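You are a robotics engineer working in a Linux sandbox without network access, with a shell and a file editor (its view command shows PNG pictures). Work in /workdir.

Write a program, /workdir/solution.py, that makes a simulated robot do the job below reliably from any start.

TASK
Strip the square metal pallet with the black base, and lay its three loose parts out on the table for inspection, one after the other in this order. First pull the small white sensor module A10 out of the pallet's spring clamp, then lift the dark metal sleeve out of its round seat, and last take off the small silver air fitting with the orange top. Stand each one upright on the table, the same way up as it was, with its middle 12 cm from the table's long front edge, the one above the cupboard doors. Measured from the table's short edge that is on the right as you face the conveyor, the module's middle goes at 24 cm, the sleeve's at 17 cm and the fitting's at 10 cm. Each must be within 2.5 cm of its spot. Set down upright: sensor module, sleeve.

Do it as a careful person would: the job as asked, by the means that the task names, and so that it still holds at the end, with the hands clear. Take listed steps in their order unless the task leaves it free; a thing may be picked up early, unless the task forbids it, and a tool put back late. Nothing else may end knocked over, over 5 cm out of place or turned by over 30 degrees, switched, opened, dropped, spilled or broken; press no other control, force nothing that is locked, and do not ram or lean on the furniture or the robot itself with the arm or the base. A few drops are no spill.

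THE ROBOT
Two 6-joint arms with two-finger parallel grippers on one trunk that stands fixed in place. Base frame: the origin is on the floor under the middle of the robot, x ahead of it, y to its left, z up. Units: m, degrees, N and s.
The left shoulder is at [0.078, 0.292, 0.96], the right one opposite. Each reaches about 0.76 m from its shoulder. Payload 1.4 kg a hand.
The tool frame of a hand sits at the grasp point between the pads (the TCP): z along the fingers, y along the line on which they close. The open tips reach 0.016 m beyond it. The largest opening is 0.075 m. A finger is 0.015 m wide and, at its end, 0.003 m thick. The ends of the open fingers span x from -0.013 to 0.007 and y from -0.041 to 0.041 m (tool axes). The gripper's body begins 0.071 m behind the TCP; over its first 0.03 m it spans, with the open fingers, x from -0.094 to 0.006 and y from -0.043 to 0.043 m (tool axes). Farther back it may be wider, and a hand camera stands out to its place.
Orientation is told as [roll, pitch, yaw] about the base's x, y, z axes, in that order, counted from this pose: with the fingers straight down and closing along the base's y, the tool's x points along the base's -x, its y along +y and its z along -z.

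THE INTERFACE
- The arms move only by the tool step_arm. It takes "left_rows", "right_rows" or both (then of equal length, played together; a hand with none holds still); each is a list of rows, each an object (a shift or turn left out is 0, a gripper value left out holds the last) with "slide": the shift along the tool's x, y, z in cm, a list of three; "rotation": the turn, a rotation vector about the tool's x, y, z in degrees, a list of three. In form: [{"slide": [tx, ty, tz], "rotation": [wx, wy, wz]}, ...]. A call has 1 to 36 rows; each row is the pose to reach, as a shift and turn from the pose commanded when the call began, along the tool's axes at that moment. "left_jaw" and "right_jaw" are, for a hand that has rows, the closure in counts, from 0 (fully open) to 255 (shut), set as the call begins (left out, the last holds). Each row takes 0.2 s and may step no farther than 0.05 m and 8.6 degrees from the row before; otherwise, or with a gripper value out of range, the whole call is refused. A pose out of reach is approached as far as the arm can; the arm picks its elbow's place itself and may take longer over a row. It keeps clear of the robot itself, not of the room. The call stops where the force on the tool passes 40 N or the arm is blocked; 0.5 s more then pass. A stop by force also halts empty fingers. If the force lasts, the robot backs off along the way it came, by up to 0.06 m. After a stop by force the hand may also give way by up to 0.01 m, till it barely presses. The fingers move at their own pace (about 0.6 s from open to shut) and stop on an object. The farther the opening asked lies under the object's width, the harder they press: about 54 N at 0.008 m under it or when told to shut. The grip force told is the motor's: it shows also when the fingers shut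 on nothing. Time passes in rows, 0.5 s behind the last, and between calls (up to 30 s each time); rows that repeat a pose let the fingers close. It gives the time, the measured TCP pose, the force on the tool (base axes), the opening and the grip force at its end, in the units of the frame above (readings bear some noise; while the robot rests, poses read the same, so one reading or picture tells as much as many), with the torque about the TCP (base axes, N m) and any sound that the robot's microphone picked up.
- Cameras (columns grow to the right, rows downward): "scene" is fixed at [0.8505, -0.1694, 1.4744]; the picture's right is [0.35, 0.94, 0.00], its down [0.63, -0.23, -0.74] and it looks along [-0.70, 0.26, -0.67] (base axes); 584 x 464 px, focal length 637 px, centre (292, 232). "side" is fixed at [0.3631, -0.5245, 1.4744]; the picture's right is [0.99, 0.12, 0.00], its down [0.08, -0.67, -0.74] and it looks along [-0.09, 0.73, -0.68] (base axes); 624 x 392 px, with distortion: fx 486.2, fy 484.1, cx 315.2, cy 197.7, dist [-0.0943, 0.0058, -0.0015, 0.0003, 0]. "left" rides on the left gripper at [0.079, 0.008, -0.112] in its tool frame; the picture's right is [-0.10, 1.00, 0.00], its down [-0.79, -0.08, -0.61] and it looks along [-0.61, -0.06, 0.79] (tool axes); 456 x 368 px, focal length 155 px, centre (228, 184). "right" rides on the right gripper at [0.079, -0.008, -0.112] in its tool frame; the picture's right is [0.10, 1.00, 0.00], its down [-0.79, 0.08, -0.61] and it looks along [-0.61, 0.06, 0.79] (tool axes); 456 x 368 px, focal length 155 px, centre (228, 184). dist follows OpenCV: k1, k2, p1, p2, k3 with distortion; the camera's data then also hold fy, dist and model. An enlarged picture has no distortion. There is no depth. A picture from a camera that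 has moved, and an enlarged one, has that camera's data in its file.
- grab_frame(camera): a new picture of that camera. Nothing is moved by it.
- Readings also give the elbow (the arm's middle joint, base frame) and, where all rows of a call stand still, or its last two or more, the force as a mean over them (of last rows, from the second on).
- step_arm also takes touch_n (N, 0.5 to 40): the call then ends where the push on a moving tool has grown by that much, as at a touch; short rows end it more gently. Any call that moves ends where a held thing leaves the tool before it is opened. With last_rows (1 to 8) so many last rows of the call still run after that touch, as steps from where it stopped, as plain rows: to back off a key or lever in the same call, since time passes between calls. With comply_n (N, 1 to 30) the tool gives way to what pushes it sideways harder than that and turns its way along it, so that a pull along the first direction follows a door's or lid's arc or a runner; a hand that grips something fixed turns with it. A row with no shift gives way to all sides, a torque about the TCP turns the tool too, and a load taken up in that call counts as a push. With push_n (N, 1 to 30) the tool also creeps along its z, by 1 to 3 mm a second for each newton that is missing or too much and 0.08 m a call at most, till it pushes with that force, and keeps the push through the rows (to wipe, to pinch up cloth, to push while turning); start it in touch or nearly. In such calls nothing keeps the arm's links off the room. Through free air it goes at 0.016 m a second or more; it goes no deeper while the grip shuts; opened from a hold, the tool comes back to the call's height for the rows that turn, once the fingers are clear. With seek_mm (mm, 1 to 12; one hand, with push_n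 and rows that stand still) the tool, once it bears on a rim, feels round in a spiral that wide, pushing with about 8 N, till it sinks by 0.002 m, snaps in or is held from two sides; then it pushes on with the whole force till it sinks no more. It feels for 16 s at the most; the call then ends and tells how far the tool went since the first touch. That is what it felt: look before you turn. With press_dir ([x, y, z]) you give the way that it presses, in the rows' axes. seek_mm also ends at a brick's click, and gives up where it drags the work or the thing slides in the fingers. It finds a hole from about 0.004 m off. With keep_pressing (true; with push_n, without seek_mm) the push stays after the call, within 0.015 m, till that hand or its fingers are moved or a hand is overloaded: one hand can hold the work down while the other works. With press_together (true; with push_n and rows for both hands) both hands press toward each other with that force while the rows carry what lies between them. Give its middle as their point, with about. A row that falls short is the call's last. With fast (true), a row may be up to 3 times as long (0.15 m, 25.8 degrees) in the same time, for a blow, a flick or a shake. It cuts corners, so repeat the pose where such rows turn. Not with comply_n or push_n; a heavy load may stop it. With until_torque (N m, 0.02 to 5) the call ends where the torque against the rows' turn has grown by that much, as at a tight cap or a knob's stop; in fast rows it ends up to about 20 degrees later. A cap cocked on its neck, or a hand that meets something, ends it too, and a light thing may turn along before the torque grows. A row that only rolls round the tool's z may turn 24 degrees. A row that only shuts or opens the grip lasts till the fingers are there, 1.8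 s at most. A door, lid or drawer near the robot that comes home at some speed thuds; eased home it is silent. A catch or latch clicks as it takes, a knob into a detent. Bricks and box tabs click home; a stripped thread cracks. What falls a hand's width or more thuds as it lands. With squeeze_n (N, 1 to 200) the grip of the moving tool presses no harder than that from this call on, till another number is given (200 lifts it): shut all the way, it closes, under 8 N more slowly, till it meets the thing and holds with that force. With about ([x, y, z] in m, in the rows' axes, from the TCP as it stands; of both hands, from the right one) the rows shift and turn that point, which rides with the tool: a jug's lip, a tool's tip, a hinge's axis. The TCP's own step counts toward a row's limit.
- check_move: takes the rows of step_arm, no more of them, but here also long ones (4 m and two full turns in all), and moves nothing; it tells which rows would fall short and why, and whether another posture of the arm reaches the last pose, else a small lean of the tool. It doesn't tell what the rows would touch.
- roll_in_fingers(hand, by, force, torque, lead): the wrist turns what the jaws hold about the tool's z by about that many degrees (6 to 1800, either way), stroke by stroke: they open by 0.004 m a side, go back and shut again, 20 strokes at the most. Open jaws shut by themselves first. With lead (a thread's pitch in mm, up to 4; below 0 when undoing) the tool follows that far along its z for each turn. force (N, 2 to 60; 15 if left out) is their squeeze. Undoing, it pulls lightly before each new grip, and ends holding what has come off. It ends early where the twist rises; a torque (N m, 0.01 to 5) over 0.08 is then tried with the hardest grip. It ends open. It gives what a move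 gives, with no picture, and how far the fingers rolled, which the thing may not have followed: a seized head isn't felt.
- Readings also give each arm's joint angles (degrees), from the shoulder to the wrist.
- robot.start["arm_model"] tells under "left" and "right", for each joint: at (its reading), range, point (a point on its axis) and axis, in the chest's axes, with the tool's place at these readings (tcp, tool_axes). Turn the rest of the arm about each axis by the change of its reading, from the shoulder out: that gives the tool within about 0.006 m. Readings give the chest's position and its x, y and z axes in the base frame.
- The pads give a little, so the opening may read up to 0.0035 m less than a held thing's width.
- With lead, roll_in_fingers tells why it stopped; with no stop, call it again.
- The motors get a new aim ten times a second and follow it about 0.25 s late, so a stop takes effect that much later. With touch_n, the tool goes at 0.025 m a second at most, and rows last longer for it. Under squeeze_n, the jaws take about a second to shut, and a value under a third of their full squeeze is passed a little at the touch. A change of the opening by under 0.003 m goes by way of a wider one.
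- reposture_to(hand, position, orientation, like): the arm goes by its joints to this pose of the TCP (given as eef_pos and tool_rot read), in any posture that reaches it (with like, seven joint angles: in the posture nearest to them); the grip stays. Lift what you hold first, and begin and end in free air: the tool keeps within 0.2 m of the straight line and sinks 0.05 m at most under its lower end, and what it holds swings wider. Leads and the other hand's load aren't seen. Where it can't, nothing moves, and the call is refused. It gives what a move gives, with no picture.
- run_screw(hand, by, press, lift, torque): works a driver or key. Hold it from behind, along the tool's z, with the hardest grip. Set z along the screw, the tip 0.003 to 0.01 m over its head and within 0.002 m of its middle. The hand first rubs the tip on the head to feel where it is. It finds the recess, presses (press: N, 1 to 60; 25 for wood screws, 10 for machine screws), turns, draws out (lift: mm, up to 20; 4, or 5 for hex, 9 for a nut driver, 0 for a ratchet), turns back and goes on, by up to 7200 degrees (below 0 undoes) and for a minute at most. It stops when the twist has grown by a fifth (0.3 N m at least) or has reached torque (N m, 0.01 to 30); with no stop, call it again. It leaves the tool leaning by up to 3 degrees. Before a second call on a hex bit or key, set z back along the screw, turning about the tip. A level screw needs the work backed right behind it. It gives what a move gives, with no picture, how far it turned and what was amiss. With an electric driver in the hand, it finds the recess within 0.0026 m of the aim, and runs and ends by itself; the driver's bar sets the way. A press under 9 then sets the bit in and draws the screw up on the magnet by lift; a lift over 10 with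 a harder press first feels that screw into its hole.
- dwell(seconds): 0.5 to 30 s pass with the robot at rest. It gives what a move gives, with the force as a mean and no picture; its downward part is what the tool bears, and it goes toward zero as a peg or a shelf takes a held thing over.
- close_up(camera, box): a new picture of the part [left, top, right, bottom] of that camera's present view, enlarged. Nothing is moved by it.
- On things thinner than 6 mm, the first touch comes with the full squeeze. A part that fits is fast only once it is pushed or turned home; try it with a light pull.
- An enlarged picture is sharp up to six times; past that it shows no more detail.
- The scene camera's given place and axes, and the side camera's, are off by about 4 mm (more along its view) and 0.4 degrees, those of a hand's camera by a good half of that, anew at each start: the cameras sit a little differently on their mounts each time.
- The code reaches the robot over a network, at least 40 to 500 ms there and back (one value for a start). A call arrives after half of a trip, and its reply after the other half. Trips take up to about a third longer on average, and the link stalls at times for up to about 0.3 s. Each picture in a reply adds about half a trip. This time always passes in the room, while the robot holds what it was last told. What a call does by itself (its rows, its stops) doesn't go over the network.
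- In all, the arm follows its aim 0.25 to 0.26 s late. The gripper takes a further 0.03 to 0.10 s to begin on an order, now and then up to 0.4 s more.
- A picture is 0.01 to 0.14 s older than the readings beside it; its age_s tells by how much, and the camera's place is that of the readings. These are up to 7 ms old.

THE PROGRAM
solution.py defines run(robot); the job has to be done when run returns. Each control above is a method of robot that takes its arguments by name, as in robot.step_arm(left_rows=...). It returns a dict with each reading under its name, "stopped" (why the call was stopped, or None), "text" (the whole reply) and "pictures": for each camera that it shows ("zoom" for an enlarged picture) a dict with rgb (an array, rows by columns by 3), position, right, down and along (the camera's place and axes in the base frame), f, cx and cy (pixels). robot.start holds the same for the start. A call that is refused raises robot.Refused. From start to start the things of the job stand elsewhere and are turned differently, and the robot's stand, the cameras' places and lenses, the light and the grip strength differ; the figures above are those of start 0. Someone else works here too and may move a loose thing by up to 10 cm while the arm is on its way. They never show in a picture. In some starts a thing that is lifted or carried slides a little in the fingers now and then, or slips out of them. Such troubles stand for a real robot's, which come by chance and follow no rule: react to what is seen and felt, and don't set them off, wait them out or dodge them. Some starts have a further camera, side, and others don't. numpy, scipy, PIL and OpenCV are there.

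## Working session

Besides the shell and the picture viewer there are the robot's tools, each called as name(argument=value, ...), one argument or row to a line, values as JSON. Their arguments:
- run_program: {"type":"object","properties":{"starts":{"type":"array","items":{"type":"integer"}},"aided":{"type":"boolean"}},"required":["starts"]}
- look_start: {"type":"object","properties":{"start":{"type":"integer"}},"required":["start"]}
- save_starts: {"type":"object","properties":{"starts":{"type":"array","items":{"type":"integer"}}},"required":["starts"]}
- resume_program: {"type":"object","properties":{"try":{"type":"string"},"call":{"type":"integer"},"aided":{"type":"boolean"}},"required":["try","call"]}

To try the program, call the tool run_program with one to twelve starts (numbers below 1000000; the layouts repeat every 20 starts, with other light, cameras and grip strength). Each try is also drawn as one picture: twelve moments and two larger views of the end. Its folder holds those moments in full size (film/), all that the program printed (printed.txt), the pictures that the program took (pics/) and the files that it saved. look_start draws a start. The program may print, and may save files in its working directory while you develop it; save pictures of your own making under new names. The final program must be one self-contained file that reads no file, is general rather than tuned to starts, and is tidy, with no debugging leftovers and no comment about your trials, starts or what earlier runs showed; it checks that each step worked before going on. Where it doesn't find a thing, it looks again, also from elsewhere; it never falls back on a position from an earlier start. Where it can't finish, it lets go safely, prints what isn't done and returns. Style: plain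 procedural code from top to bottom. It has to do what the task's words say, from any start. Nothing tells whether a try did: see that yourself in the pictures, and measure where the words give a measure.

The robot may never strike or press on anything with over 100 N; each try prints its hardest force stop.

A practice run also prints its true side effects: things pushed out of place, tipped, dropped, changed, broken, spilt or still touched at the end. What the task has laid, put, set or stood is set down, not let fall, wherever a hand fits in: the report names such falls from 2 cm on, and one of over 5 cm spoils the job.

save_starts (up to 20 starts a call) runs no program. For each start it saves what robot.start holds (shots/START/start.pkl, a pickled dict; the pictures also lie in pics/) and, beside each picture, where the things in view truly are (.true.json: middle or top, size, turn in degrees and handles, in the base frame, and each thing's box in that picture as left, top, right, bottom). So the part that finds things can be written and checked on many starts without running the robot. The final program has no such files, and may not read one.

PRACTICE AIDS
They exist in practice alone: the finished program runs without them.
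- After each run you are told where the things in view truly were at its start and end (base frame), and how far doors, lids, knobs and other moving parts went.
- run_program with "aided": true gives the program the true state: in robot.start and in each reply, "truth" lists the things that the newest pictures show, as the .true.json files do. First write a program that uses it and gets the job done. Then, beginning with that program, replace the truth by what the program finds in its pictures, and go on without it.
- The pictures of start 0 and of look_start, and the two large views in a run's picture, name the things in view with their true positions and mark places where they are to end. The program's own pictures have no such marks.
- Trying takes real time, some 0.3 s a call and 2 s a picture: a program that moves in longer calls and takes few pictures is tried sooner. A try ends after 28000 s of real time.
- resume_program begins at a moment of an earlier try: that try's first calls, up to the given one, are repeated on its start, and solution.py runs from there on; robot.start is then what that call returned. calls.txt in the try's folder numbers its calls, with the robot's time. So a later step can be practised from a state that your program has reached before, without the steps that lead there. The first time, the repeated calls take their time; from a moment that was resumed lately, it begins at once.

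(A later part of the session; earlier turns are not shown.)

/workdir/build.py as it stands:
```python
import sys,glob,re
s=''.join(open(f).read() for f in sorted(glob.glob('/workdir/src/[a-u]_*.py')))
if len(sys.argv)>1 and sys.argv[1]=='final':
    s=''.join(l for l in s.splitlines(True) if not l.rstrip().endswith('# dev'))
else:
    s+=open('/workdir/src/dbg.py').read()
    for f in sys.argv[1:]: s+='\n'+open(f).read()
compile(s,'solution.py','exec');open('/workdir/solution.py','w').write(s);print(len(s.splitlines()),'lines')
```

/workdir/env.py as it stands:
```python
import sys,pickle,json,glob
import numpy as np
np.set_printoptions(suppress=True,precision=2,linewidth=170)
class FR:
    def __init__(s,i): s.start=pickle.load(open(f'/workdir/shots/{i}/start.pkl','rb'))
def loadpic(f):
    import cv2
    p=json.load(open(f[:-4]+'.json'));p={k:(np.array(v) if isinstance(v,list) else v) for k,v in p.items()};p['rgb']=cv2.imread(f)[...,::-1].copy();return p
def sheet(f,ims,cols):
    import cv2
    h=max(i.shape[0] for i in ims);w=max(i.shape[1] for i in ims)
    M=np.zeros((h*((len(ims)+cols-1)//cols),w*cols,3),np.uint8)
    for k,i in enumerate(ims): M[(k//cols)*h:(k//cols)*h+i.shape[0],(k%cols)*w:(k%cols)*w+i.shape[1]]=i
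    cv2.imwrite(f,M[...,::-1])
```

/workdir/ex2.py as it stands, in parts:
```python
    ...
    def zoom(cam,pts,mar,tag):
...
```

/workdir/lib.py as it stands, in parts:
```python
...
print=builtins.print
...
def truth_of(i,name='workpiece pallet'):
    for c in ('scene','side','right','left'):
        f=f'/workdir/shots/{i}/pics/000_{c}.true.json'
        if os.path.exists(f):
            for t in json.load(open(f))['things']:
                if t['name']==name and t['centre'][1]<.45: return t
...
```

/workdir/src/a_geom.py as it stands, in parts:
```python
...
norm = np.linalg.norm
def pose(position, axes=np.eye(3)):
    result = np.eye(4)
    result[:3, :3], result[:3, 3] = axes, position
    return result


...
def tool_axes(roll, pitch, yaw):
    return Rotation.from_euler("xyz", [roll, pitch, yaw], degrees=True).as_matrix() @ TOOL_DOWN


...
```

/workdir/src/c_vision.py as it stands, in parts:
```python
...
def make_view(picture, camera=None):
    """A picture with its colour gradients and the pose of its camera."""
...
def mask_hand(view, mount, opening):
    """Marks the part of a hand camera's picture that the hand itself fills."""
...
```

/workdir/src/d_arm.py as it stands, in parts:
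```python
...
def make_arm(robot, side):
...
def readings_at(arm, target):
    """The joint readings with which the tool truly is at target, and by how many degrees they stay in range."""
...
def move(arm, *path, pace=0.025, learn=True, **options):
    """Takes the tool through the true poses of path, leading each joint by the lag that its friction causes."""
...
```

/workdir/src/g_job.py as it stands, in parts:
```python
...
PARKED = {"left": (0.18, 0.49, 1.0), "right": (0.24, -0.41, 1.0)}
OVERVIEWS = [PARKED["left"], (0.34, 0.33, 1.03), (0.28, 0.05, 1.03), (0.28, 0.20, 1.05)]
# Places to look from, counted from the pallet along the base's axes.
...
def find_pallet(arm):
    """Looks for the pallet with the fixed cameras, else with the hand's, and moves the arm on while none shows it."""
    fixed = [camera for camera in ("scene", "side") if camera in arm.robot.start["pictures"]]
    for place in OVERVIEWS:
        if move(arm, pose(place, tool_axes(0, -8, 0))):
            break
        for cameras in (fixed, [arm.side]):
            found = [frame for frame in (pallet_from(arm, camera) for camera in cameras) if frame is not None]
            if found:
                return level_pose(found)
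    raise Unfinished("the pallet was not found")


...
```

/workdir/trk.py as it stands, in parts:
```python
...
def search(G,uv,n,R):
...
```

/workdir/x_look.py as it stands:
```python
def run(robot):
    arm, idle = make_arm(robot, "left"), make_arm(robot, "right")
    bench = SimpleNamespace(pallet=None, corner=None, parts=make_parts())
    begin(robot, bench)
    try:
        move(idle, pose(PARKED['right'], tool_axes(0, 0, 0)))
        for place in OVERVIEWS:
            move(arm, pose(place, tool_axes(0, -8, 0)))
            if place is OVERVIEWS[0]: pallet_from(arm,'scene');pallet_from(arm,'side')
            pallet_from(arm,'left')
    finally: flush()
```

run_program(
  starts=[19,34,12,31],
  aided=true,
)

```text
start 19: the program ran to its end; ended at 34 s after 17 calls; force stops 0; side effects: none; picture: runs/011_start19/film.png
truly, at the start (base frame, m): sensor module middle [0.38, 0.096, 0.872], turned -90.0 degrees; machine table front strip top [0.368, 0.85, 0.8], turned -90.0 degrees; worn lens sleeve middle [0.431, 0.112, 0.858], turned -90.0 degrees; air fitting middle [0.46, 0.15, 0.857], turned -90.0 degrees; nest jaw middle [0.39, 0.065, 0.852], slid to 0.0004 (shut 0.0, open 0.006); start button middle [0.542, -0.125, 0.853], slid to -0.0 (shut 0.0, open 0.003); timer dial middle [0.544, -0.03, 0.859], turned to -60.0 degrees (shut -60.0, open 60.0); workpiece pallet middle [0.41, 0.1, 0.835], turned -90.0 degrees; return button middle [0.544, 0.398, 0.855], slid to -0.0 (shut 0.0, open 0.003); store button middle [0.542, 0.528, 0.843], slid to -0.0 (shut 0.0, open 0.003); feed button middle [0.544, 0.345, 0.855], slid to -0.0 (shut 0.0, open 0.003); nest switch middle [0.595, 0.4, 0.861], turned to 0.0 degrees (shut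 0.0, open 90.0); curing box middle [0.615, -0.075, 0.828], turned -90.0 degrees; emergency stop button middle [0.56, 0.278, 0.881], slid to 0.0 (shut 0.0, open 0.007); curing box lid middle [0.649, -0.075, 0.884], turned to -0.0 degrees (shut 0.0, open 105.0); red reject box middle [0.584, 0.075, 0.817], turned -93.0 degrees
truly, at the end (base frame, m): sensor module middle [0.38, 0.096, 0.872], turned -90.0 degrees; machine table front strip top [0.368, 0.85, 0.8], turned -90.0 degrees; worn lens sleeve middle [0.431, 0.112, 0.858], turned -90.0 degrees; air fitting middle [0.46, 0.15, 0.857], turned -90.0 degrees; nest jaw middle [0.39, 0.065, 0.852], slid to 0.0004 (shut 0.0, open 0.006); workpiece pallet middle [0.41, 0.1, 0.835], turned -90.0 degrees; emergency stop button middle [0.56, 0.278, 0.881], slid to 0.0 (shut 0.0, open 0.007); feed button middle [0.544, 0.345, 0.855], slid to -0.0 (shut 0.0, open 0.003); return button middle [0.544, 0.398, 0.855], slid to -0.0 (shut 0.0, open 0.003); green pass box middle [0.58, 0.175, 0.817], turned -88.0 degrees; timer dial middle [0.544, -0.03, 0.859], turned to -60.0 degrees (shut -60.0, open 60.0); red reject box middle [0.584, 0.075, 0.817], turned -93.0 degrees; nest switch middle [0.595, 0.4, 0.861], turned to 0.0 degrees (shut 0.0, open 90.0); main switch middle [0.65, 0.278, 0.862], turned to 90.0 degrees (shut 0.0, open 90.0); start button middle [0.542, -0.125, 0.853], slid to -0.0 (shut 0.0, open 0.003); test button middle [0.542, 0.495, 0.843], slid to -0.0 (shut 0.0, open 0.003)
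truly, parts that move: nest jaw slides from 0 (shut) to 6 (open) mm: 0.4 at the start, 0.4 to 0.4 on the way, 0.4 at the end; start button slides from 0 (shut) to 3 (open) mm: -0 at the start, -0 to -0 on the way, -0 at the end; timer dial turns from -60 (shut) to 60 (open) degrees: -60 at the start, -60 to -60 on the way, -60 at the end; return button slides from 0 (shut) to 3 (open) mm: -0 at the start, -0 to -0 on the way, -0 at the end; store button slides from 0 (shut) to 3 (open) mm: -0 at the start, -0 to -0 on the way, -0 at the end; feed button slides from 0 (shut) to 3 (open) mm: -0 at the start, -0 to -0 on the way, -0 at the end; nest switch turns from 0 (shut) to 90 (open) degrees: 0 at the start, 0 to 0 on the way, 0 at the end; emergency stop button slides from 0 (shut) to 7 (open) mm: 0 at the start, 0 to 0 on the way, 0 at the end

start 34: the program ran to its end; ended at 35 s after 17 calls; force stops 0; side effects: none; picture: runs/011_start34/film.png
truly, at the start (base frame, m): sensor module middle [0.43, 0.096, 0.872], turned -90.0 degrees; machine table front strip top [0.418, 0.85, 0.8], turned -90.0 degrees; worn lens sleeve middle [0.481, 0.112, 0.858], turned -90.0 degrees; air fitting middle [0.51, 0.15, 0.857], turned -90.0 degrees; nest jaw middle [0.44, 0.065, 0.852], slid to 0.0004 (shut 0.0, open 0.006); workpiece pallet middle [0.46, 0.1, 0.835], turned -90.0 degrees; start button middle [0.592, -0.125, 0.853], slid to -0.0 (shut 0.0, open 0.003); timer dial middle [0.594, -0.03, 0.859], turned to -60.0 degrees (shut -60.0, open 60.0); return button middle [0.594, 0.398, 0.855], slid to -0.0 (shut 0.0, open 0.003); curing box middle [0.665, -0.075, 0.828], turned -90.0 degrees; trim dial middle [0.6, 0.582, 0.849],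 turned to 0.0 degrees (shut -90.0, open 90.0); curing box lid middle [0.699, -0.075, 0.884], turned to -0.0 degrees (shut 0.0, open 105.0); red reject box middle [0.634, 0.075, 0.817], turned -93.0 degrees; nest switch middle [0.645, 0.4, 0.861], turned to 0.0 degrees (shut 0.0, open 90.0); emergency stop button middle [0.61, 0.278, 0.881], slid to 0.0 (shut 0.0, open 0.007); curing box cord middle [0.721, -0.202, 0.823]
truly, at the end (base frame, m): sensor module middle [0.43, 0.096, 0.872], turned -90.0 degrees; machine table front strip top [0.418, 0.85, 0.8], turned -90.0 degrees; worn lens sleeve middle [0.481, 0.112, 0.858], turned -90.0 degrees; air fitting middle [0.51, 0.15, 0.857], turned -90.0 degrees; nest jaw middle [0.44, 0.065, 0.852], slid to 0.0004 (shut 0.0, open 0.006); workpiece pallet middle [0.46, 0.1, 0.835], turned -90.0 degrees; emergency stop button middle [0.61, 0.278, 0.881], slid to 0.0 (shut 0.0, open 0.007); feed button middle [0.594, 0.345, 0.855], slid to -0.0 (shut 0.0, open 0.003); return button middle [0.594, 0.398, 0.855], slid to -0.0 (shut 0.0, open 0.003); green pass box middle [0.63, 0.175, 0.817], turned -88.0 degrees; timer dial middle [0.594, -0.03, 0.859], turned to -60.0 degrees (shut -60.0, open 60.0); red reject box middle [0.634, 0.075, 0.817], turned -93.0 degrees
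truly, parts that move: nest jaw slides from 0 (shut) to 6 (open) mm: 0.4 at the start, 0.4 to 0.4 on the way, 0.4 at the end; start button slides from 0 (shut) to 3 (open) mm: -0 at the start, -0 to -0 on the way, -0 at the end; timer dial turns from -60 (shut) to 60 (open) degrees: -60 at the start, -60 to -60 on the way, -60 at the end; return button slides from 0 (shut) to 3 (open) mm: -0 at the start, -0 to -0 on the way, -0 at the end; trim dial turns from -90 (shut) to 90 (open) degrees: 0 at the start, 0 to 0 on the way, 0 at the end; curing box lid turns from 0 (shut) to 105 (open) degrees: -0 at the start, -0 to -0 on the way, -0 at the end; nest switch turns from 0 (shut) to 90 (open) degrees: 0 at the start, 0 to 0 on the way, 0 at the end; emergency stop button slides from 0 (shut) to 7 (open) mm: 0 at the start, 0 to 0 on the way, 0 at the end

start 12: the program ran to its end; ended at 39 s after 16 calls; force stops 0; side effects: none; picture: runs/011_start12/film.png
truly, at the start (base frame, m): sensor module middle [0.43, 0.096, 0.872], turned -90.0 degrees; machine table front strip top [0.418, 0.85, 0.8], turned -90.0 degrees; worn lens sleeve middle [0.481, 0.112, 0.858], turned -90.0 degrees; air fitting middle [0.51, 0.15, 0.857], turned -90.0 degrees; nest jaw middle [0.44, 0.065, 0.852], slid to 0.0004 (shut 0.0, open 0.006); workpiece pallet middle [0.46, 0.1, 0.835], turned -90.0 degrees; start button middle [0.592, -0.125, 0.853], slid to -0.0 (shut 0.0, open 0.003); timer dial middle [0.594, -0.03, 0.859], turned to -60.0 degrees (shut -60.0, open 60.0); return button middle [0.594, 0.398, 0.855], slid to -0.0 (shut 0.0, open 0.003); curing box middle [0.665, -0.075, 0.828], turned -90.0 degrees; feed button middle [0.594, 0.345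, 0.855], slid to -0.0 (shut 0.0, open 0.003); curing box lid middle [0.699, -0.075, 0.884], turned to -0.0 degrees (shut 0.0, open 105.0); trim dial middle [0.6, 0.582, 0.849], turned to 0.0 degrees (shut -90.0, open 90.0); red reject box middle [0.634, 0.075, 0.817], turned -93.0 degrees; emergency stop button middle [0.61, 0.278, 0.881], slid to 0.0 (shut 0.0, open 0.007); nest switch middle [0.645, 0.4, 0.861], turned to 0.0 degrees (shut 0.0, open 90.0)
truly, at the end (base frame, m): sensor module middle [0.43, 0.096, 0.872], turned -90.0 degrees; machine table front strip top [0.418, 0.85, 0.8], turned -90.0 degrees; worn lens sleeve middle [0.481, 0.112, 0.858], turned -90.0 degrees; air fitting middle [0.51, 0.15, 0.857], turned -90.0 degrees; nest jaw middle [0.44, 0.065, 0.852], slid to 0.0004 (shut 0.0, open 0.006); workpiece pallet middle [0.46, 0.1, 0.835], turned -90.0 degrees; emergency stop button middle [0.61, 0.278, 0.881], slid to 0.0 (shut 0.0, open 0.007); green pass box middle [0.63, 0.175, 0.817], turned -88.0 degrees; timer dial middle [0.594, -0.03, 0.859], turned to -60.0 degrees (shut -60.0, open 60.0); red reject box middle [0.634, 0.075, 0.817], turned -93.0 degrees
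truly, parts that move: nest jaw slides from 0 (shut) to 6 (open) mm: 0.4 at the start, 0.4 to 0.4 on the way, 0.4 at the end; start button slides from 0 (shut) to 3 (open) mm: -0 at the start, -0 to -0 on the way, -0 at the end; timer dial turns from -60 (shut) to 60 (open) degrees: -60 at the start, -60 to -60 on the way, -60 at the end; return button slides from 0 (shut) to 3 (open) mm: -0 at the start, -0 to -0 on the way, -0 at the end; feed button slides from 0 (shut) to 3 (open) mm: -0 at the start, -0 to -0 on the way, -0 at the end; curing box lid turns from 0 (shut) to 105 (open) degrees: -0 at the start, -0 to -0 on the way, -0 at the end; trim dial turns from -90 (shut) to 90 (open) degrees: 0 at the start, 0 to 0 on the way, 0 at the end; emergency stop button slides from 0 (shut) to 7 (open) mm: 0 at the start, 0 to 0 on the way, 0 at the end

start 31: the program ran to its end; ended at 39 s after 17 calls; force stops 0; side effects: none; picture: runs/011_start31/film.png
truly, at the start (base frame, m): sensor module middle [0.38, 0.096, 0.872], turned -90.0 degrees; machine table front strip top [0.368, 0.85, 0.8], turned -90.0 degrees; worn lens sleeve middle [0.431, 0.112, 0.858], turned -90.0 degrees; air fitting middle [0.46, 0.15, 0.857], turned -90.0 degrees; nest jaw middle [0.39, 0.065, 0.852], slid to 0.0004 (shut 0.0, open 0.006); workpiece pallet middle [0.41, 0.1, 0.835], turned -90.0 degrees; start button middle [0.542, -0.125, 0.853], slid to -0.0 (shut 0.0, open 0.003); timer dial middle [0.544, -0.03, 0.859], turned to -60.0 degrees (shut -60.0, open 60.0); test button middle [0.542, 0.495, 0.843], slid to -0.0 (shut 0.0, open 0.003); store button middle [0.542, 0.528, 0.843], slid to -0.0 (shut 0.0, open 0.003); return button middle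 [0.544, 0.398, 0.855], slid to -0.0 (shut 0.0, open 0.003); feed button middle [0.544, 0.345, 0.855], slid to -0.0 (shut 0.0, open 0.003); trim dial middle [0.55, 0.582, 0.849], turned to 0.0 degrees (shut -90.0, open 90.0); nest switch middle [0.595, 0.4, 0.861], turned to 0.0 degrees (shut 0.0, open 90.0); emergency stop button middle [0.56, 0.278, 0.881], slid to 0.0 (shut 0.0, open 0.007); curing box middle [0.615, -0.075, 0.828], turned -90.0 degrees
truly, at the end (base frame, m): sensor module middle [0.38, 0.096, 0.872], turned -90.0 degrees; machine table front strip top [0.368, 0.85, 0.8], turned -90.0 degrees; worn lens sleeve middle [0.431, 0.112, 0.858], turned -90.0 degrees; air fitting middle [0.46, 0.15, 0.857], turned -90.0 degrees; nest jaw middle [0.39, 0.065, 0.852], slid to 0.0004 (shut 0.0, open 0.006); workpiece pallet middle [0.41, 0.1, 0.835], turned -90.0 degrees; emergency stop button middle [0.56, 0.278, 0.881], slid to 0.0 (shut 0.0, open 0.007); feed button middle [0.544, 0.345, 0.855], slid to -0.0 (shut 0.0, open 0.003); green pass box middle [0.58, 0.175, 0.817], turned -88.0 degrees; return button middle [0.544, 0.398, 0.855], slid to -0.0 (shut 0.0, open 0.003); timer dial middle [0.544, -0.03, 0.859], turned to -60.0 degrees (shut -60.0, open 60.0); red reject box middle [0.584, 0.075, 0.817], turned -93.0 degrees; nest switch middle [0.595, 0.4, 0.861], turned to 0.0 degrees (shut 0.0, open 90.0); main switch middle [0.65, 0.278, 0.862], turned to 90.0 degrees (shut 0.0, open 90.0); start button middle [0.542, -0.125, 0.853], slid to -0.0 (shut 0.0, open 0.003); test button middle [0.542, 0.495, 0.843], slid to -0.0 (shut 0.0, open 0.003)
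truly, parts that move: nest jaw slides from 0 (shut) to 6 (open) mm: 0.4 at the start, 0.4 to 0.4 on the way, 0.4 at the end; start button slides from 0 (shut) to 3 (open) mm: -0 at the start, -0 to -0 on the way, -0 at the end; timer dial turns from -60 (shut) to 60 (open) degrees: -60 at the start, -60 to -60 on the way, -60 at the end; test button slides from 0 (shut) to 3 (open) mm: -0 at the start, -0 to -0 on the way, -0 at the end; store button slides from 0 (shut) to 3 (open) mm: -0 at the start, -0 to -0 on the way, -0 at the end; return button slides from 0 (shut) to 3 (open) mm: -0 at the start, -0 to -0 on the way, -0 at the end; feed button slides from 0 (shut) to 3 (open) mm: -0 at the start, -0 to -0 on the way, -0 at the end; trim dial turns from -90 (shut) to 90 (open) degrees: 0 at the start, 0 to 0 on the way, 0 at the end
```

```bash
cd /workdir && cat runs/011_start*/log.txt | cut -c1-100
```

```text
  3.5 r [ 237.2 -408.6 1001. ] [0.2 0.1 0. ] lag [-0.7  0.7 -0.2] op 75.00  
  5.4 l [ 179.8  489.3 1000.8] [ 0.3 -8.  -0.2] lag [ 0.4  0.3 -0.4] op 75.00  
scene search 0.65
scene 0.66 [-4.3 -3.9  5.1 -0.3 -0.2 -0.2]
side search 0.53
side 0.75 [ 1.2  1.8  3.1  0.  -0.3 -0. ]
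left search 0.23
  19.9 l [ 339.9  329.4 1029.6] [ 0.  -7.6 -0.1] lag [ 0.5  0.8 -0.8] op 75.00  
left search 0.37
left 0.26 [202.8 231.3  38.   -3.3  -4.9  91.8]
  27.9 l [ 279.6   49.5 1030.1] [ 0.1 -7.9 -0.3] lag [ 1.1  0.4 -1.7] op 75.00  
left search 0.31
left 0.21 [ 264.1  -54.   -54.8    1.9   -5.4 -178.2]
  35.2 l [ 279.3  200.4 1050.7] [ 0.1 -7.6 -0. ] lag [-1.5  0.4 -0.2] op 75.00  
left search 0.37
left 0.20 [ 316.4   62.5  -73.1    5.1   -5.9 -177.9]
  3.0 r [ 238.9 -410.  1000.4] [-0.4 -0.1  0.1] lag [-3.3  0.3  0.7] op 74.90  
  4.7 l [ 179.1  488.3 1000.8] [ 0.2 -7.8  0.2] lag [-1.2 -1.8 -0.3] op 74.90  
scene search 0.56
scene 0.60 [-0.1 -4.7 -3.5 -0.1  0.1  0.2]
side search 0.58
side 0.73 [-1.7 -3.4 -5.6 -0.4 -0.3 -0. ]
left search 0.43
left 0.48 [-3.  15.  -9.5  2.6 -1.6 -0.7]
  18.4 l [ 339.9  329.6 1029. ] [ 0.1 -7.5 -0.1] lag [ 0.8  0.6 -0.3] op 74.90  
left search 0.53
left 0.57 [10.7 -1.6 -0.4  0.1 -2.9 -1. ]
  25.0 l [ 279.3   49.1 1029.3] [ 0.  -7.9 -0.3] lag [ 1.5  0.5 -0.6] op 74.90  
left search 0.48
left 0.56 [  5.8 -20.1   4.   -2.3  -2.   -0.8]
  31.5 l [ 279.3  200.8 1050.3] [-0.  -7.6  0. ] lag [-2.2  0.4  0.2] op 74.90  
left search 0.44
left 0.58 [ 11.  -12.5   7.4  -1.6  -2.5  -0.7]
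  3.7 r [ 238.1 -409.9 1000.5] [-0.3  0.2  0.1] lag [-1.8  1.7  0.4] op 75.10  
  5.6 l [ 179.5  489.8 1001.6] [ 0.1 -8.1  0.1] lag [-1.6 -3.3 -1.1] op 75.10  
scene search 0.58
scene 0.72 [ 2.6 12.1 -0.6  0.1 -0.8 -0.3]
side search 0.57
side 0.63 [-1.3 -1.9  2.4  0.1 -0.2  0. ]
left search 0.47
left 0.54 [ -5.1 -18.8   1.1  -1.7   1.8  -1.1]
  21.8 l [ 339.8  330.1 1029.2] [-0.  -7.6 -0.2] lag [ 1.2  0.1 -0.5] op 75.10  
left search 0.52
left 0.60 [-16.7  -1.9  -1.2  -0.1   2.6  -1. ]
  29.6 l [ 278.8   49.8 1029.4] [ 0.1 -7.9 -0.1] lag [ 2.  -0.6 -0.9] op 75.10  
left search 0.48
left 0.62 [-7.   8.5 -4.5  1.2  1.8 -0.9]
  36.4 l [ 279.4  199.4 1049.5] [ 0.2 -7.9  0.1] lag [-2.9  1.6  0.6] op 75.10  
left search 0.49
left 0.61 [-14.1   3.6  -7.5   0.5   2.5  -0.8]
  3.4 r [ 234.9 -411.   999.8] [-0.5  0.6 -0.1] lag [0.7 1.3 1.3] op 75.00  
  5.1 l [ 179.5  487.  1000.8] [-0.1 -8.  -0.1] lag [-1.6 -0.5 -0.3] op 75.00  
scene search 0.49
scene 0.53 [  1.6  -8.3 -10.1  -0.5  -0.   -0.4]
side search 0.49
side 0.63 [ 0.9  0.8 -8.6  0.2 -0.  -0.3]
left search 0.32
left 0.33 [ 28.9 -30.6 -30.4   2.1   2.5  88.5]
  19.8 l [ 339.7  330.9 1028.1] [ 0.1 -7.5 -0.2] lag [ 1.4 -0.7  0.6] op 75.00  
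left search 0.37
left 0.28 [179.4 221.4  16.2   3.8   0.9 179.9]
  26.3 l [ 279.3   49.1 1031.8] [-0.2 -8.  -0.2] lag [ 1.3 -0.3 -2.7] op 75.00  
left search 0.47
left 0.60 [-3.7 -9.4  1.3 -1.7 -0.5  0.5]
  32.6 l [ 280.4  201.  1050.5] [-0.  -8.   0.2] lag [-1.4 -0.  -0.1] op 75.00  
left search 0.42
left 0.59 [ 1.3 -6.3  5.7 -1.5 -0.9  0.5]
```

```bash
cd /workdir && cat > t15.py <<'EOF'
from lib import *
import time
V=[]
for st in (12,19,31,34):
    t=truth_of(st%20);import re
    P={12:[.46,.1],19:[.41,.1],31:[.46,.1],34:[.41,.1]}[st]
    arm=make_arm(FR(0),'left')
    for f in sorted(glob.glob(f'runs/011_start{st}/pics/*zoom.png')):
        p=loadpic(f)
        if p['position'][2]<1.3 and p['f']<330:
            v=make_view(p);mask_hand(v,arm.mount,.075);V.append((st,f,v))
pickle.dump(V,open('handviews.pkl','wb'));print(len(V),[round(v.f) for _,_,v in V])
sheet('v1.png',[v.rgb for _,_,v in V][:16],4)
EOF
rm -f v1.png; python t15.py
```

```text
16 [155, 155, 155, 155, 155, 155, 155, 155, 155, 155, 155, 155, 155, 155, 155, 155]
```

View /workdir/v1.png

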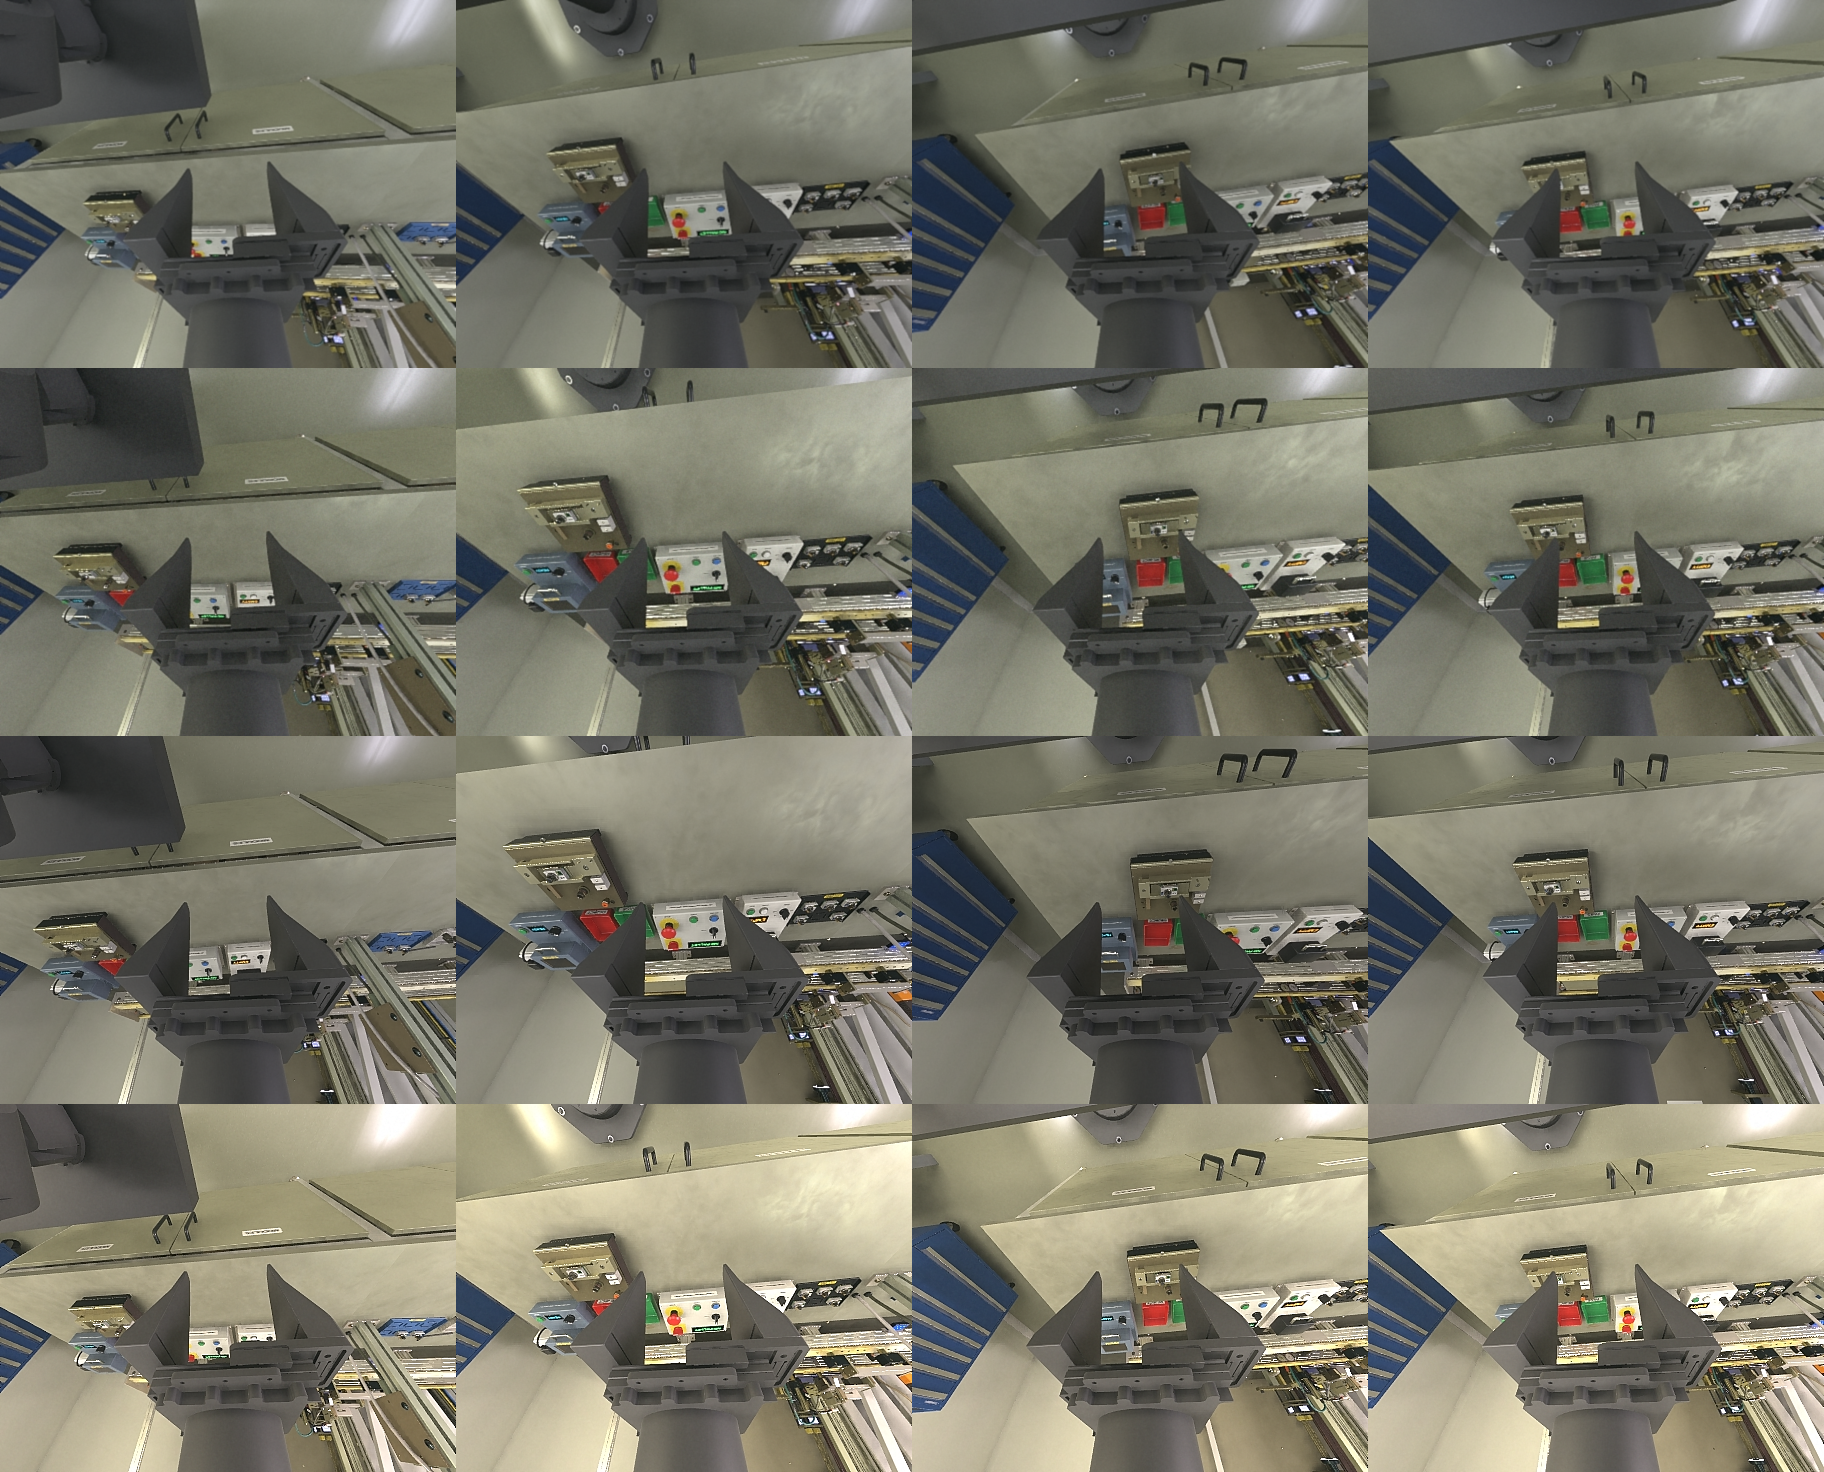

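```bash
cd /workdir && python - <<'EOF'
p='src/g_job.py';s=open(p).read()
s=s.replace('''OVERVIEWS = [PARKED["left"], (0.34, 0.33, 1.03), (0.28, 0.05, 1.03), (0.28, 0.20, 1.05)]''','''OVERVIEWS = [PARKED["left"], (0.42, 0.30, 0.99), (0.44, 0.14, 0.98), (0.38, 0.0, 0.99)]''')
s=s.replace("if move(arm, pose(place, tool_axes(0, -8, 0))):","if move(arm, pose(place, tool_axes(0, -14, 0))):")
open(p,'w').write(s)
EOF
sed -i 's/tool_axes(0, -8, 0)/tool_axes(0, -14, 0)/' x_look.py
python - <<'EOF'
import os;os.chdir('/workdir')
from lib import *
arm=make_arm(FR(0),'left')
print([(round(readings_at(arm,pose(p,tool_axes(0,-14,0)))[1])) for p in OVERVIEWS])
EOF
python build.py x_look.py
```

```text
[13, 21, 17, 6]
1104 lines
```

run_program(
  starts=[12,34],
  aided=true,
)

```text
start 12: the program ran to its end; ended at 42 s after 17 calls; force stops 0; side effects: none; picture: runs/012_start12/film.png
truly, at the start (base frame, m): sensor module middle [0.43, 0.096, 0.872], turned -90.0 degrees; machine table front strip top [0.418, 0.85, 0.8], turned -90.0 degrees; worn lens sleeve middle [0.481, 0.112, 0.858], turned -90.0 degrees; air fitting middle [0.51, 0.15, 0.857], turned -90.0 degrees; nest jaw middle [0.44, 0.065, 0.852], slid to 0.0004 (shut 0.0, open 0.006); workpiece pallet middle [0.46, 0.1, 0.835], turned -90.0 degrees; start button middle [0.592, -0.125, 0.853], slid to -0.0 (shut 0.0, open 0.003); timer dial middle [0.594, -0.03, 0.859], turned to -60.0 degrees (shut -60.0, open 60.0); return button middle [0.594, 0.398, 0.855], slid to -0.0 (shut 0.0, open 0.003); curing box middle [0.665, -0.075, 0.828], turned -90.0 degrees; feed button middle [0.594, 0.345, 0.855], slid to -0.0 (shut 0.0, open 0.003); curing box lid middle [0.699, -0.075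, 0.884], turned to -0.0 degrees (shut 0.0, open 105.0); trim dial middle [0.6, 0.582, 0.849], turned to 0.0 degrees (shut -90.0, open 90.0); red reject box middle [0.634, 0.075, 0.817], turned -93.0 degrees; emergency stop button middle [0.61, 0.278, 0.881], slid to 0.0 (shut 0.0, open 0.007); nest switch middle [0.645, 0.4, 0.861], turned to 0.0 degrees (shut 0.0, open 90.0)
truly, at the end (base frame, m): sensor module middle [0.43, 0.096, 0.872], turned -90.0 degrees; machine table front strip top [0.418, 0.85, 0.8], turned -90.0 degrees; worn lens sleeve middle [0.481, 0.112, 0.858], turned -90.0 degrees; air fitting middle [0.51, 0.15, 0.857], turned -90.0 degrees; nest jaw middle [0.44, 0.065, 0.852], slid to 0.0004 (shut 0.0, open 0.006); workpiece pallet middle [0.46, 0.1, 0.835], turned -90.0 degrees; timer dial middle [0.594, -0.03, 0.859], turned to -60.0 degrees (shut -60.0, open 60.0); start button middle [0.592, -0.125, 0.853], slid to -0.0 (shut 0.0, open 0.003); red reject box middle [0.634, 0.075, 0.817], turned -93.0 degrees; curing box middle [0.665, -0.075, 0.828], turned -90.0 degrees; green pass box middle [0.63, 0.175, 0.817], turned -88.0 degrees; curing box lid middle [0.699, -0.075, 0.884], turned to -0.0 degrees (shut 0.0, open 105.0); emergency stop button middle [0.61, 0.278, 0.881], slid to 0.0 (shut 0.0, open 0.007); main switch middle [0.7, 0.278, 0.862], turned to 90.0 degrees (shut 0.0, open 90.0); curing box cord middle [0.721, -0.202, 0.823]
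truly, parts that move: nest jaw slides from 0 (shut) to 6 (open) mm: 0.4 at the start, 0.4 to 0.4 on the way, 0.4 at the end; start button slides from 0 (shut) to 3 (open) mm: -0 at the start, -0 to -0 on the way, -0 at the end; timer dial turns from -60 (shut) to 60 (open) degrees: -60 at the start, -60 to -60 on the way, -60 at the end; return button slides from 0 (shut) to 3 (open) mm: -0 at the start, -0 to -0 on the way, -0 at the end; feed button slides from 0 (shut) to 3 (open) mm: -0 at the start, -0 to -0 on the way, -0 at the end; curing box lid turns from 0 (shut) to 105 (open) degrees: -0 at the start, -0 to -0 on the way, -0 at the end; trim dial turns from -90 (shut) to 90 (open) degrees: 0 at the start, 0 to 0 on the way, 0 at the end; emergency stop button slides from 0 (shut) to 7 (open) mm: 0 at the start, 0 to 0 on the way, 0 at the end

start 34: the program ran to its end; ended at 35 s after 17 calls; force stops 0; side effects: none; picture: runs/012_start34/film.png
truly, at the start (base frame, m): sensor module middle [0.43, 0.096, 0.872], turned -90.0 degrees; machine table front strip top [0.418, 0.85, 0.8], turned -90.0 degrees; worn lens sleeve middle [0.481, 0.112, 0.858], turned -90.0 degrees; air fitting middle [0.51, 0.15, 0.857], turned -90.0 degrees; nest jaw middle [0.44, 0.065, 0.852], slid to 0.0004 (shut 0.0, open 0.006); workpiece pallet middle [0.46, 0.1, 0.835], turned -90.0 degrees; start button middle [0.592, -0.125, 0.853], slid to -0.0 (shut 0.0, open 0.003); timer dial middle [0.594, -0.03, 0.859], turned to -60.0 degrees (shut -60.0, open 60.0); return button middle [0.594, 0.398, 0.855], slid to -0.0 (shut 0.0, open 0.003); curing box middle [0.665, -0.075, 0.828], turned -90.0 degrees; trim dial middle [0.6, 0.582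, 0.849], turned to 0.0 degrees (shut -90.0, open 90.0); curing box lid middle [0.699, -0.075, 0.884], turned to -0.0 degrees (shut 0.0, open 105.0); red reject box middle [0.634, 0.075, 0.817], turned -93.0 degrees; nest switch middle [0.645, 0.4, 0.861], turned to 0.0 degrees (shut 0.0, open 90.0); emergency stop button middle [0.61, 0.278, 0.881], slid to 0.0 (shut 0.0, open 0.007); curing box cord middle [0.721, -0.202, 0.823]
truly, at the end (base frame, m): sensor module middle [0.43, 0.096, 0.872], turned -90.0 degrees; machine table front strip top [0.418, 0.85, 0.8], turned -90.0 degrees; worn lens sleeve middle [0.481, 0.112, 0.858], turned -90.0 degrees; air fitting middle [0.51, 0.15, 0.857], turned -90.0 degrees; nest jaw middle [0.44, 0.065, 0.852], slid to 0.0004 (shut 0.0, open 0.006); workpiece pallet middle [0.46, 0.1, 0.835], turned -90.0 degrees; timer dial middle [0.594, -0.03, 0.859], turned to -60.0 degrees (shut -60.0, open 60.0); start button middle [0.592, -0.125, 0.853], slid to -0.0 (shut 0.0, open 0.003); red reject box middle [0.634, 0.075, 0.817], turned -93.0 degrees; curing box middle [0.665, -0.075, 0.828], turned -90.0 degrees; curing box lid middle [0.699, -0.075, 0.884], turned to -0.0 degrees (shut 0.0, open 105.0); green pass box middle [0.63, 0.175, 0.817], turned -88.0 degrees; emergency stop button middle [0.61, 0.278, 0.881], slid to 0.0 (shut 0.0, open 0.007); feed button middle [0.594, 0.345, 0.855], slid to -0.0 (shut 0.0, open 0.003); curing box cord middle [0.721, -0.202, 0.823]; main switch middle [0.7, 0.278, 0.862], turned to 90.0 degrees (shut 0.0, open 90.0)
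truly, parts that move: nest jaw slides from 0 (shut) to 6 (open) mm: 0.4 at the start, 0.4 to 0.4 on the way, 0.4 at the end; start button slides from 0 (shut) to 3 (open) mm: -0 at the start, -0 to -0 on the way, -0 at the end; timer dial turns from -60 (shut) to 60 (open) degrees: -60 at the start, -60 to -60 on the way, -60 at the end; return button slides from 0 (shut) to 3 (open) mm: -0 at the start, -0 to -0 on the way, -0 at the end; trim dial turns from -90 (shut) to 90 (open) degrees: 0 at the start, 0 to 0 on the way, 0 at the end; curing box lid turns from 0 (shut) to 105 (open) degrees: -0 at the start, -0 to -0 on the way, -0 at the end; nest switch turns from 0 (shut) to 90 (open) degrees: 0 at the start, 0 to 0 on the way, 0 at the end; emergency stop button slides from 0 (shut) to 7 (open) mm: 0 at the start, 0 to 0 on the way, 0 at the end
```

```bash
cd /workdir && cat runs/012_start*/log.txt | cut -c1-100
```

```text
  3.5 r [ 237.7 -408.8 1000.8] [-0.   0.1  0.1] lag [-1.2  0.9  0. ] op 75.00  
  5.6 l [ 180.5  489.3 1002. ] [  0.4 -14.   -0.3] lag [-0.3  0.4 -1.5] op 75.00  
scene search 0.65
scene 0.66 [-4.3 -3.9  5.1 -0.3 -0.2 -0.2]
side search 0.53
side 0.74 [ 1.2  1.7  3.1  0.  -0.3 -0. ]
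left search 0.35
left 0.27 [ 226.6  301.2    2.3   -1.6    6.  -178.9]
  24.2 l [422.9 300.3 990.9] [  0.2 -14.3  -0.3] lag [ 1.5 -0.4 -2.8] op 75.00  
left search 0.39
left 0.58 [26.6  0.1  5.6 -0.4 -5.2  1.4]
  30.8 l [437.9 140.4 978.9] [  0.1 -13.7   0. ] lag [ 0.8 -0.2 -2. ] op 75.00  
left search 0.38
left 0.59 [ 17.2 -14.5   6.5  -1.9  -4.8   1.5]
  38.5 l [378.4  -0.1 991.7] [ -0.1 -13.8   0. ] lag [ 1.3  0.2 -4.6] op 75.00  
left search 0.51
left 0.54 [  9.1 -26.3   1.8  -3.9  -4.    1.5]
  3.4 r [ 235.6 -411.4  999.5] [-0.5  0.7 -0.2] lag [-0.   1.7  1.6] op 75.00  
  5.2 l [ 180.1  489.6 1000.9] [  0.3 -14.1   0. ] lag [ 0.1  0.1 -0.4] op 75.00  
scene search 0.49
scene 0.53 [ 1.5 -8.1 -9.9 -0.4 -0.  -0.4]
side search 0.49
side 0.63 [ 0.9  0.8 -8.6  0.2 -0.  -0.3]
left search 0.49
left 0.56 [ 7.3  5.9 -4.3  0.8 -0.6  0. ]
  21.0 l [420.5 299.8 989.2] [  0.1 -14.   -0.2] lag [ 3.4  0.1 -1.2] op 75.00  
left search 0.49
left 0.61 [ 2.2 -1.5  4.7 -0.6 -1.3  0.3]
  27.0 l [438.6 139.7 978.3] [  0.3 -13.8   0. ] lag [ 1.5  0.2 -0.7] op 75.00  
left search 0.59
left 0.64 [-0.2 -6.6  3.2 -1.2 -1.1  0.4]
  32.3 l [379.6   0.8 990.4] [ -0.3 -13.8  -0.1] lag [ 1.  -0.8 -2.3] op 75.00  
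left search 0.57
left 0.61 [-3.6 -9.6  0.3 -1.9 -0.7  0.4]
```

```bash
cd /workdir && python build.py && cat > summ.py <<'EOF'
import sys,glob,re,pickle
import numpy as np
for d in sorted(glob.glob(f'runs/{sys.argv[1]}_start*'),key=lambda d:int(d.split('start')[1])):
    try: L=open(d+'/log.txt').read().split('\n')
    except FileNotFoundError: print(d,'no log');continue
    g=lambda p:[l for l in L if l.startswith(p)]
    q=[float(l.split()[1]) for l in g('sight')]
    see=[float(re.search(r' (\d\.\d\d)',l).group(1)) for l in g('see')]
    T=pickle.load(open(d+'/trace.pkl','rb'));tr=T[-1]['truth'];e=''
    if tr:
        p=tr['workpiece pallet']['centre']
        for n,y in(('sensor module',-.13),('worn lens sleeve',-.2),('air fitting',-.27)):
            c=tr[n]['centre'];e+=f" {np.hypot(c[0]-p[0]+.05,c[1]-p[1]-y)*1000:.0f}/{tr[n]['tilt']}"
    H=[]
    for l in g('held '):
        if 'none' in l: H.append('none');continue
        c=np.array(re.search(r'change \[([^\]]*)\]',l).group(1).split(),float)
        H.append(f"{re.search(r' (\d\.\d\d)',l).group(1)}:{np.linalg.norm(c[:3]):.0f}mm/{np.linalg.norm(c[3:]):.0f}d")
    print(d.split('start')[1],'n',len(g('==')),e,'sight',min(q,default=0),'see',min([s for s in see if s>.2],default=0),[s for s in see if s<=.2],'held',*H,'touch',[float(l[7:-1].split()[2]) for l in g('touch')],*g('blocked'),open(d+'/printed.txt').read().strip()[:60])
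EOF
```

```text
1092 lines
```

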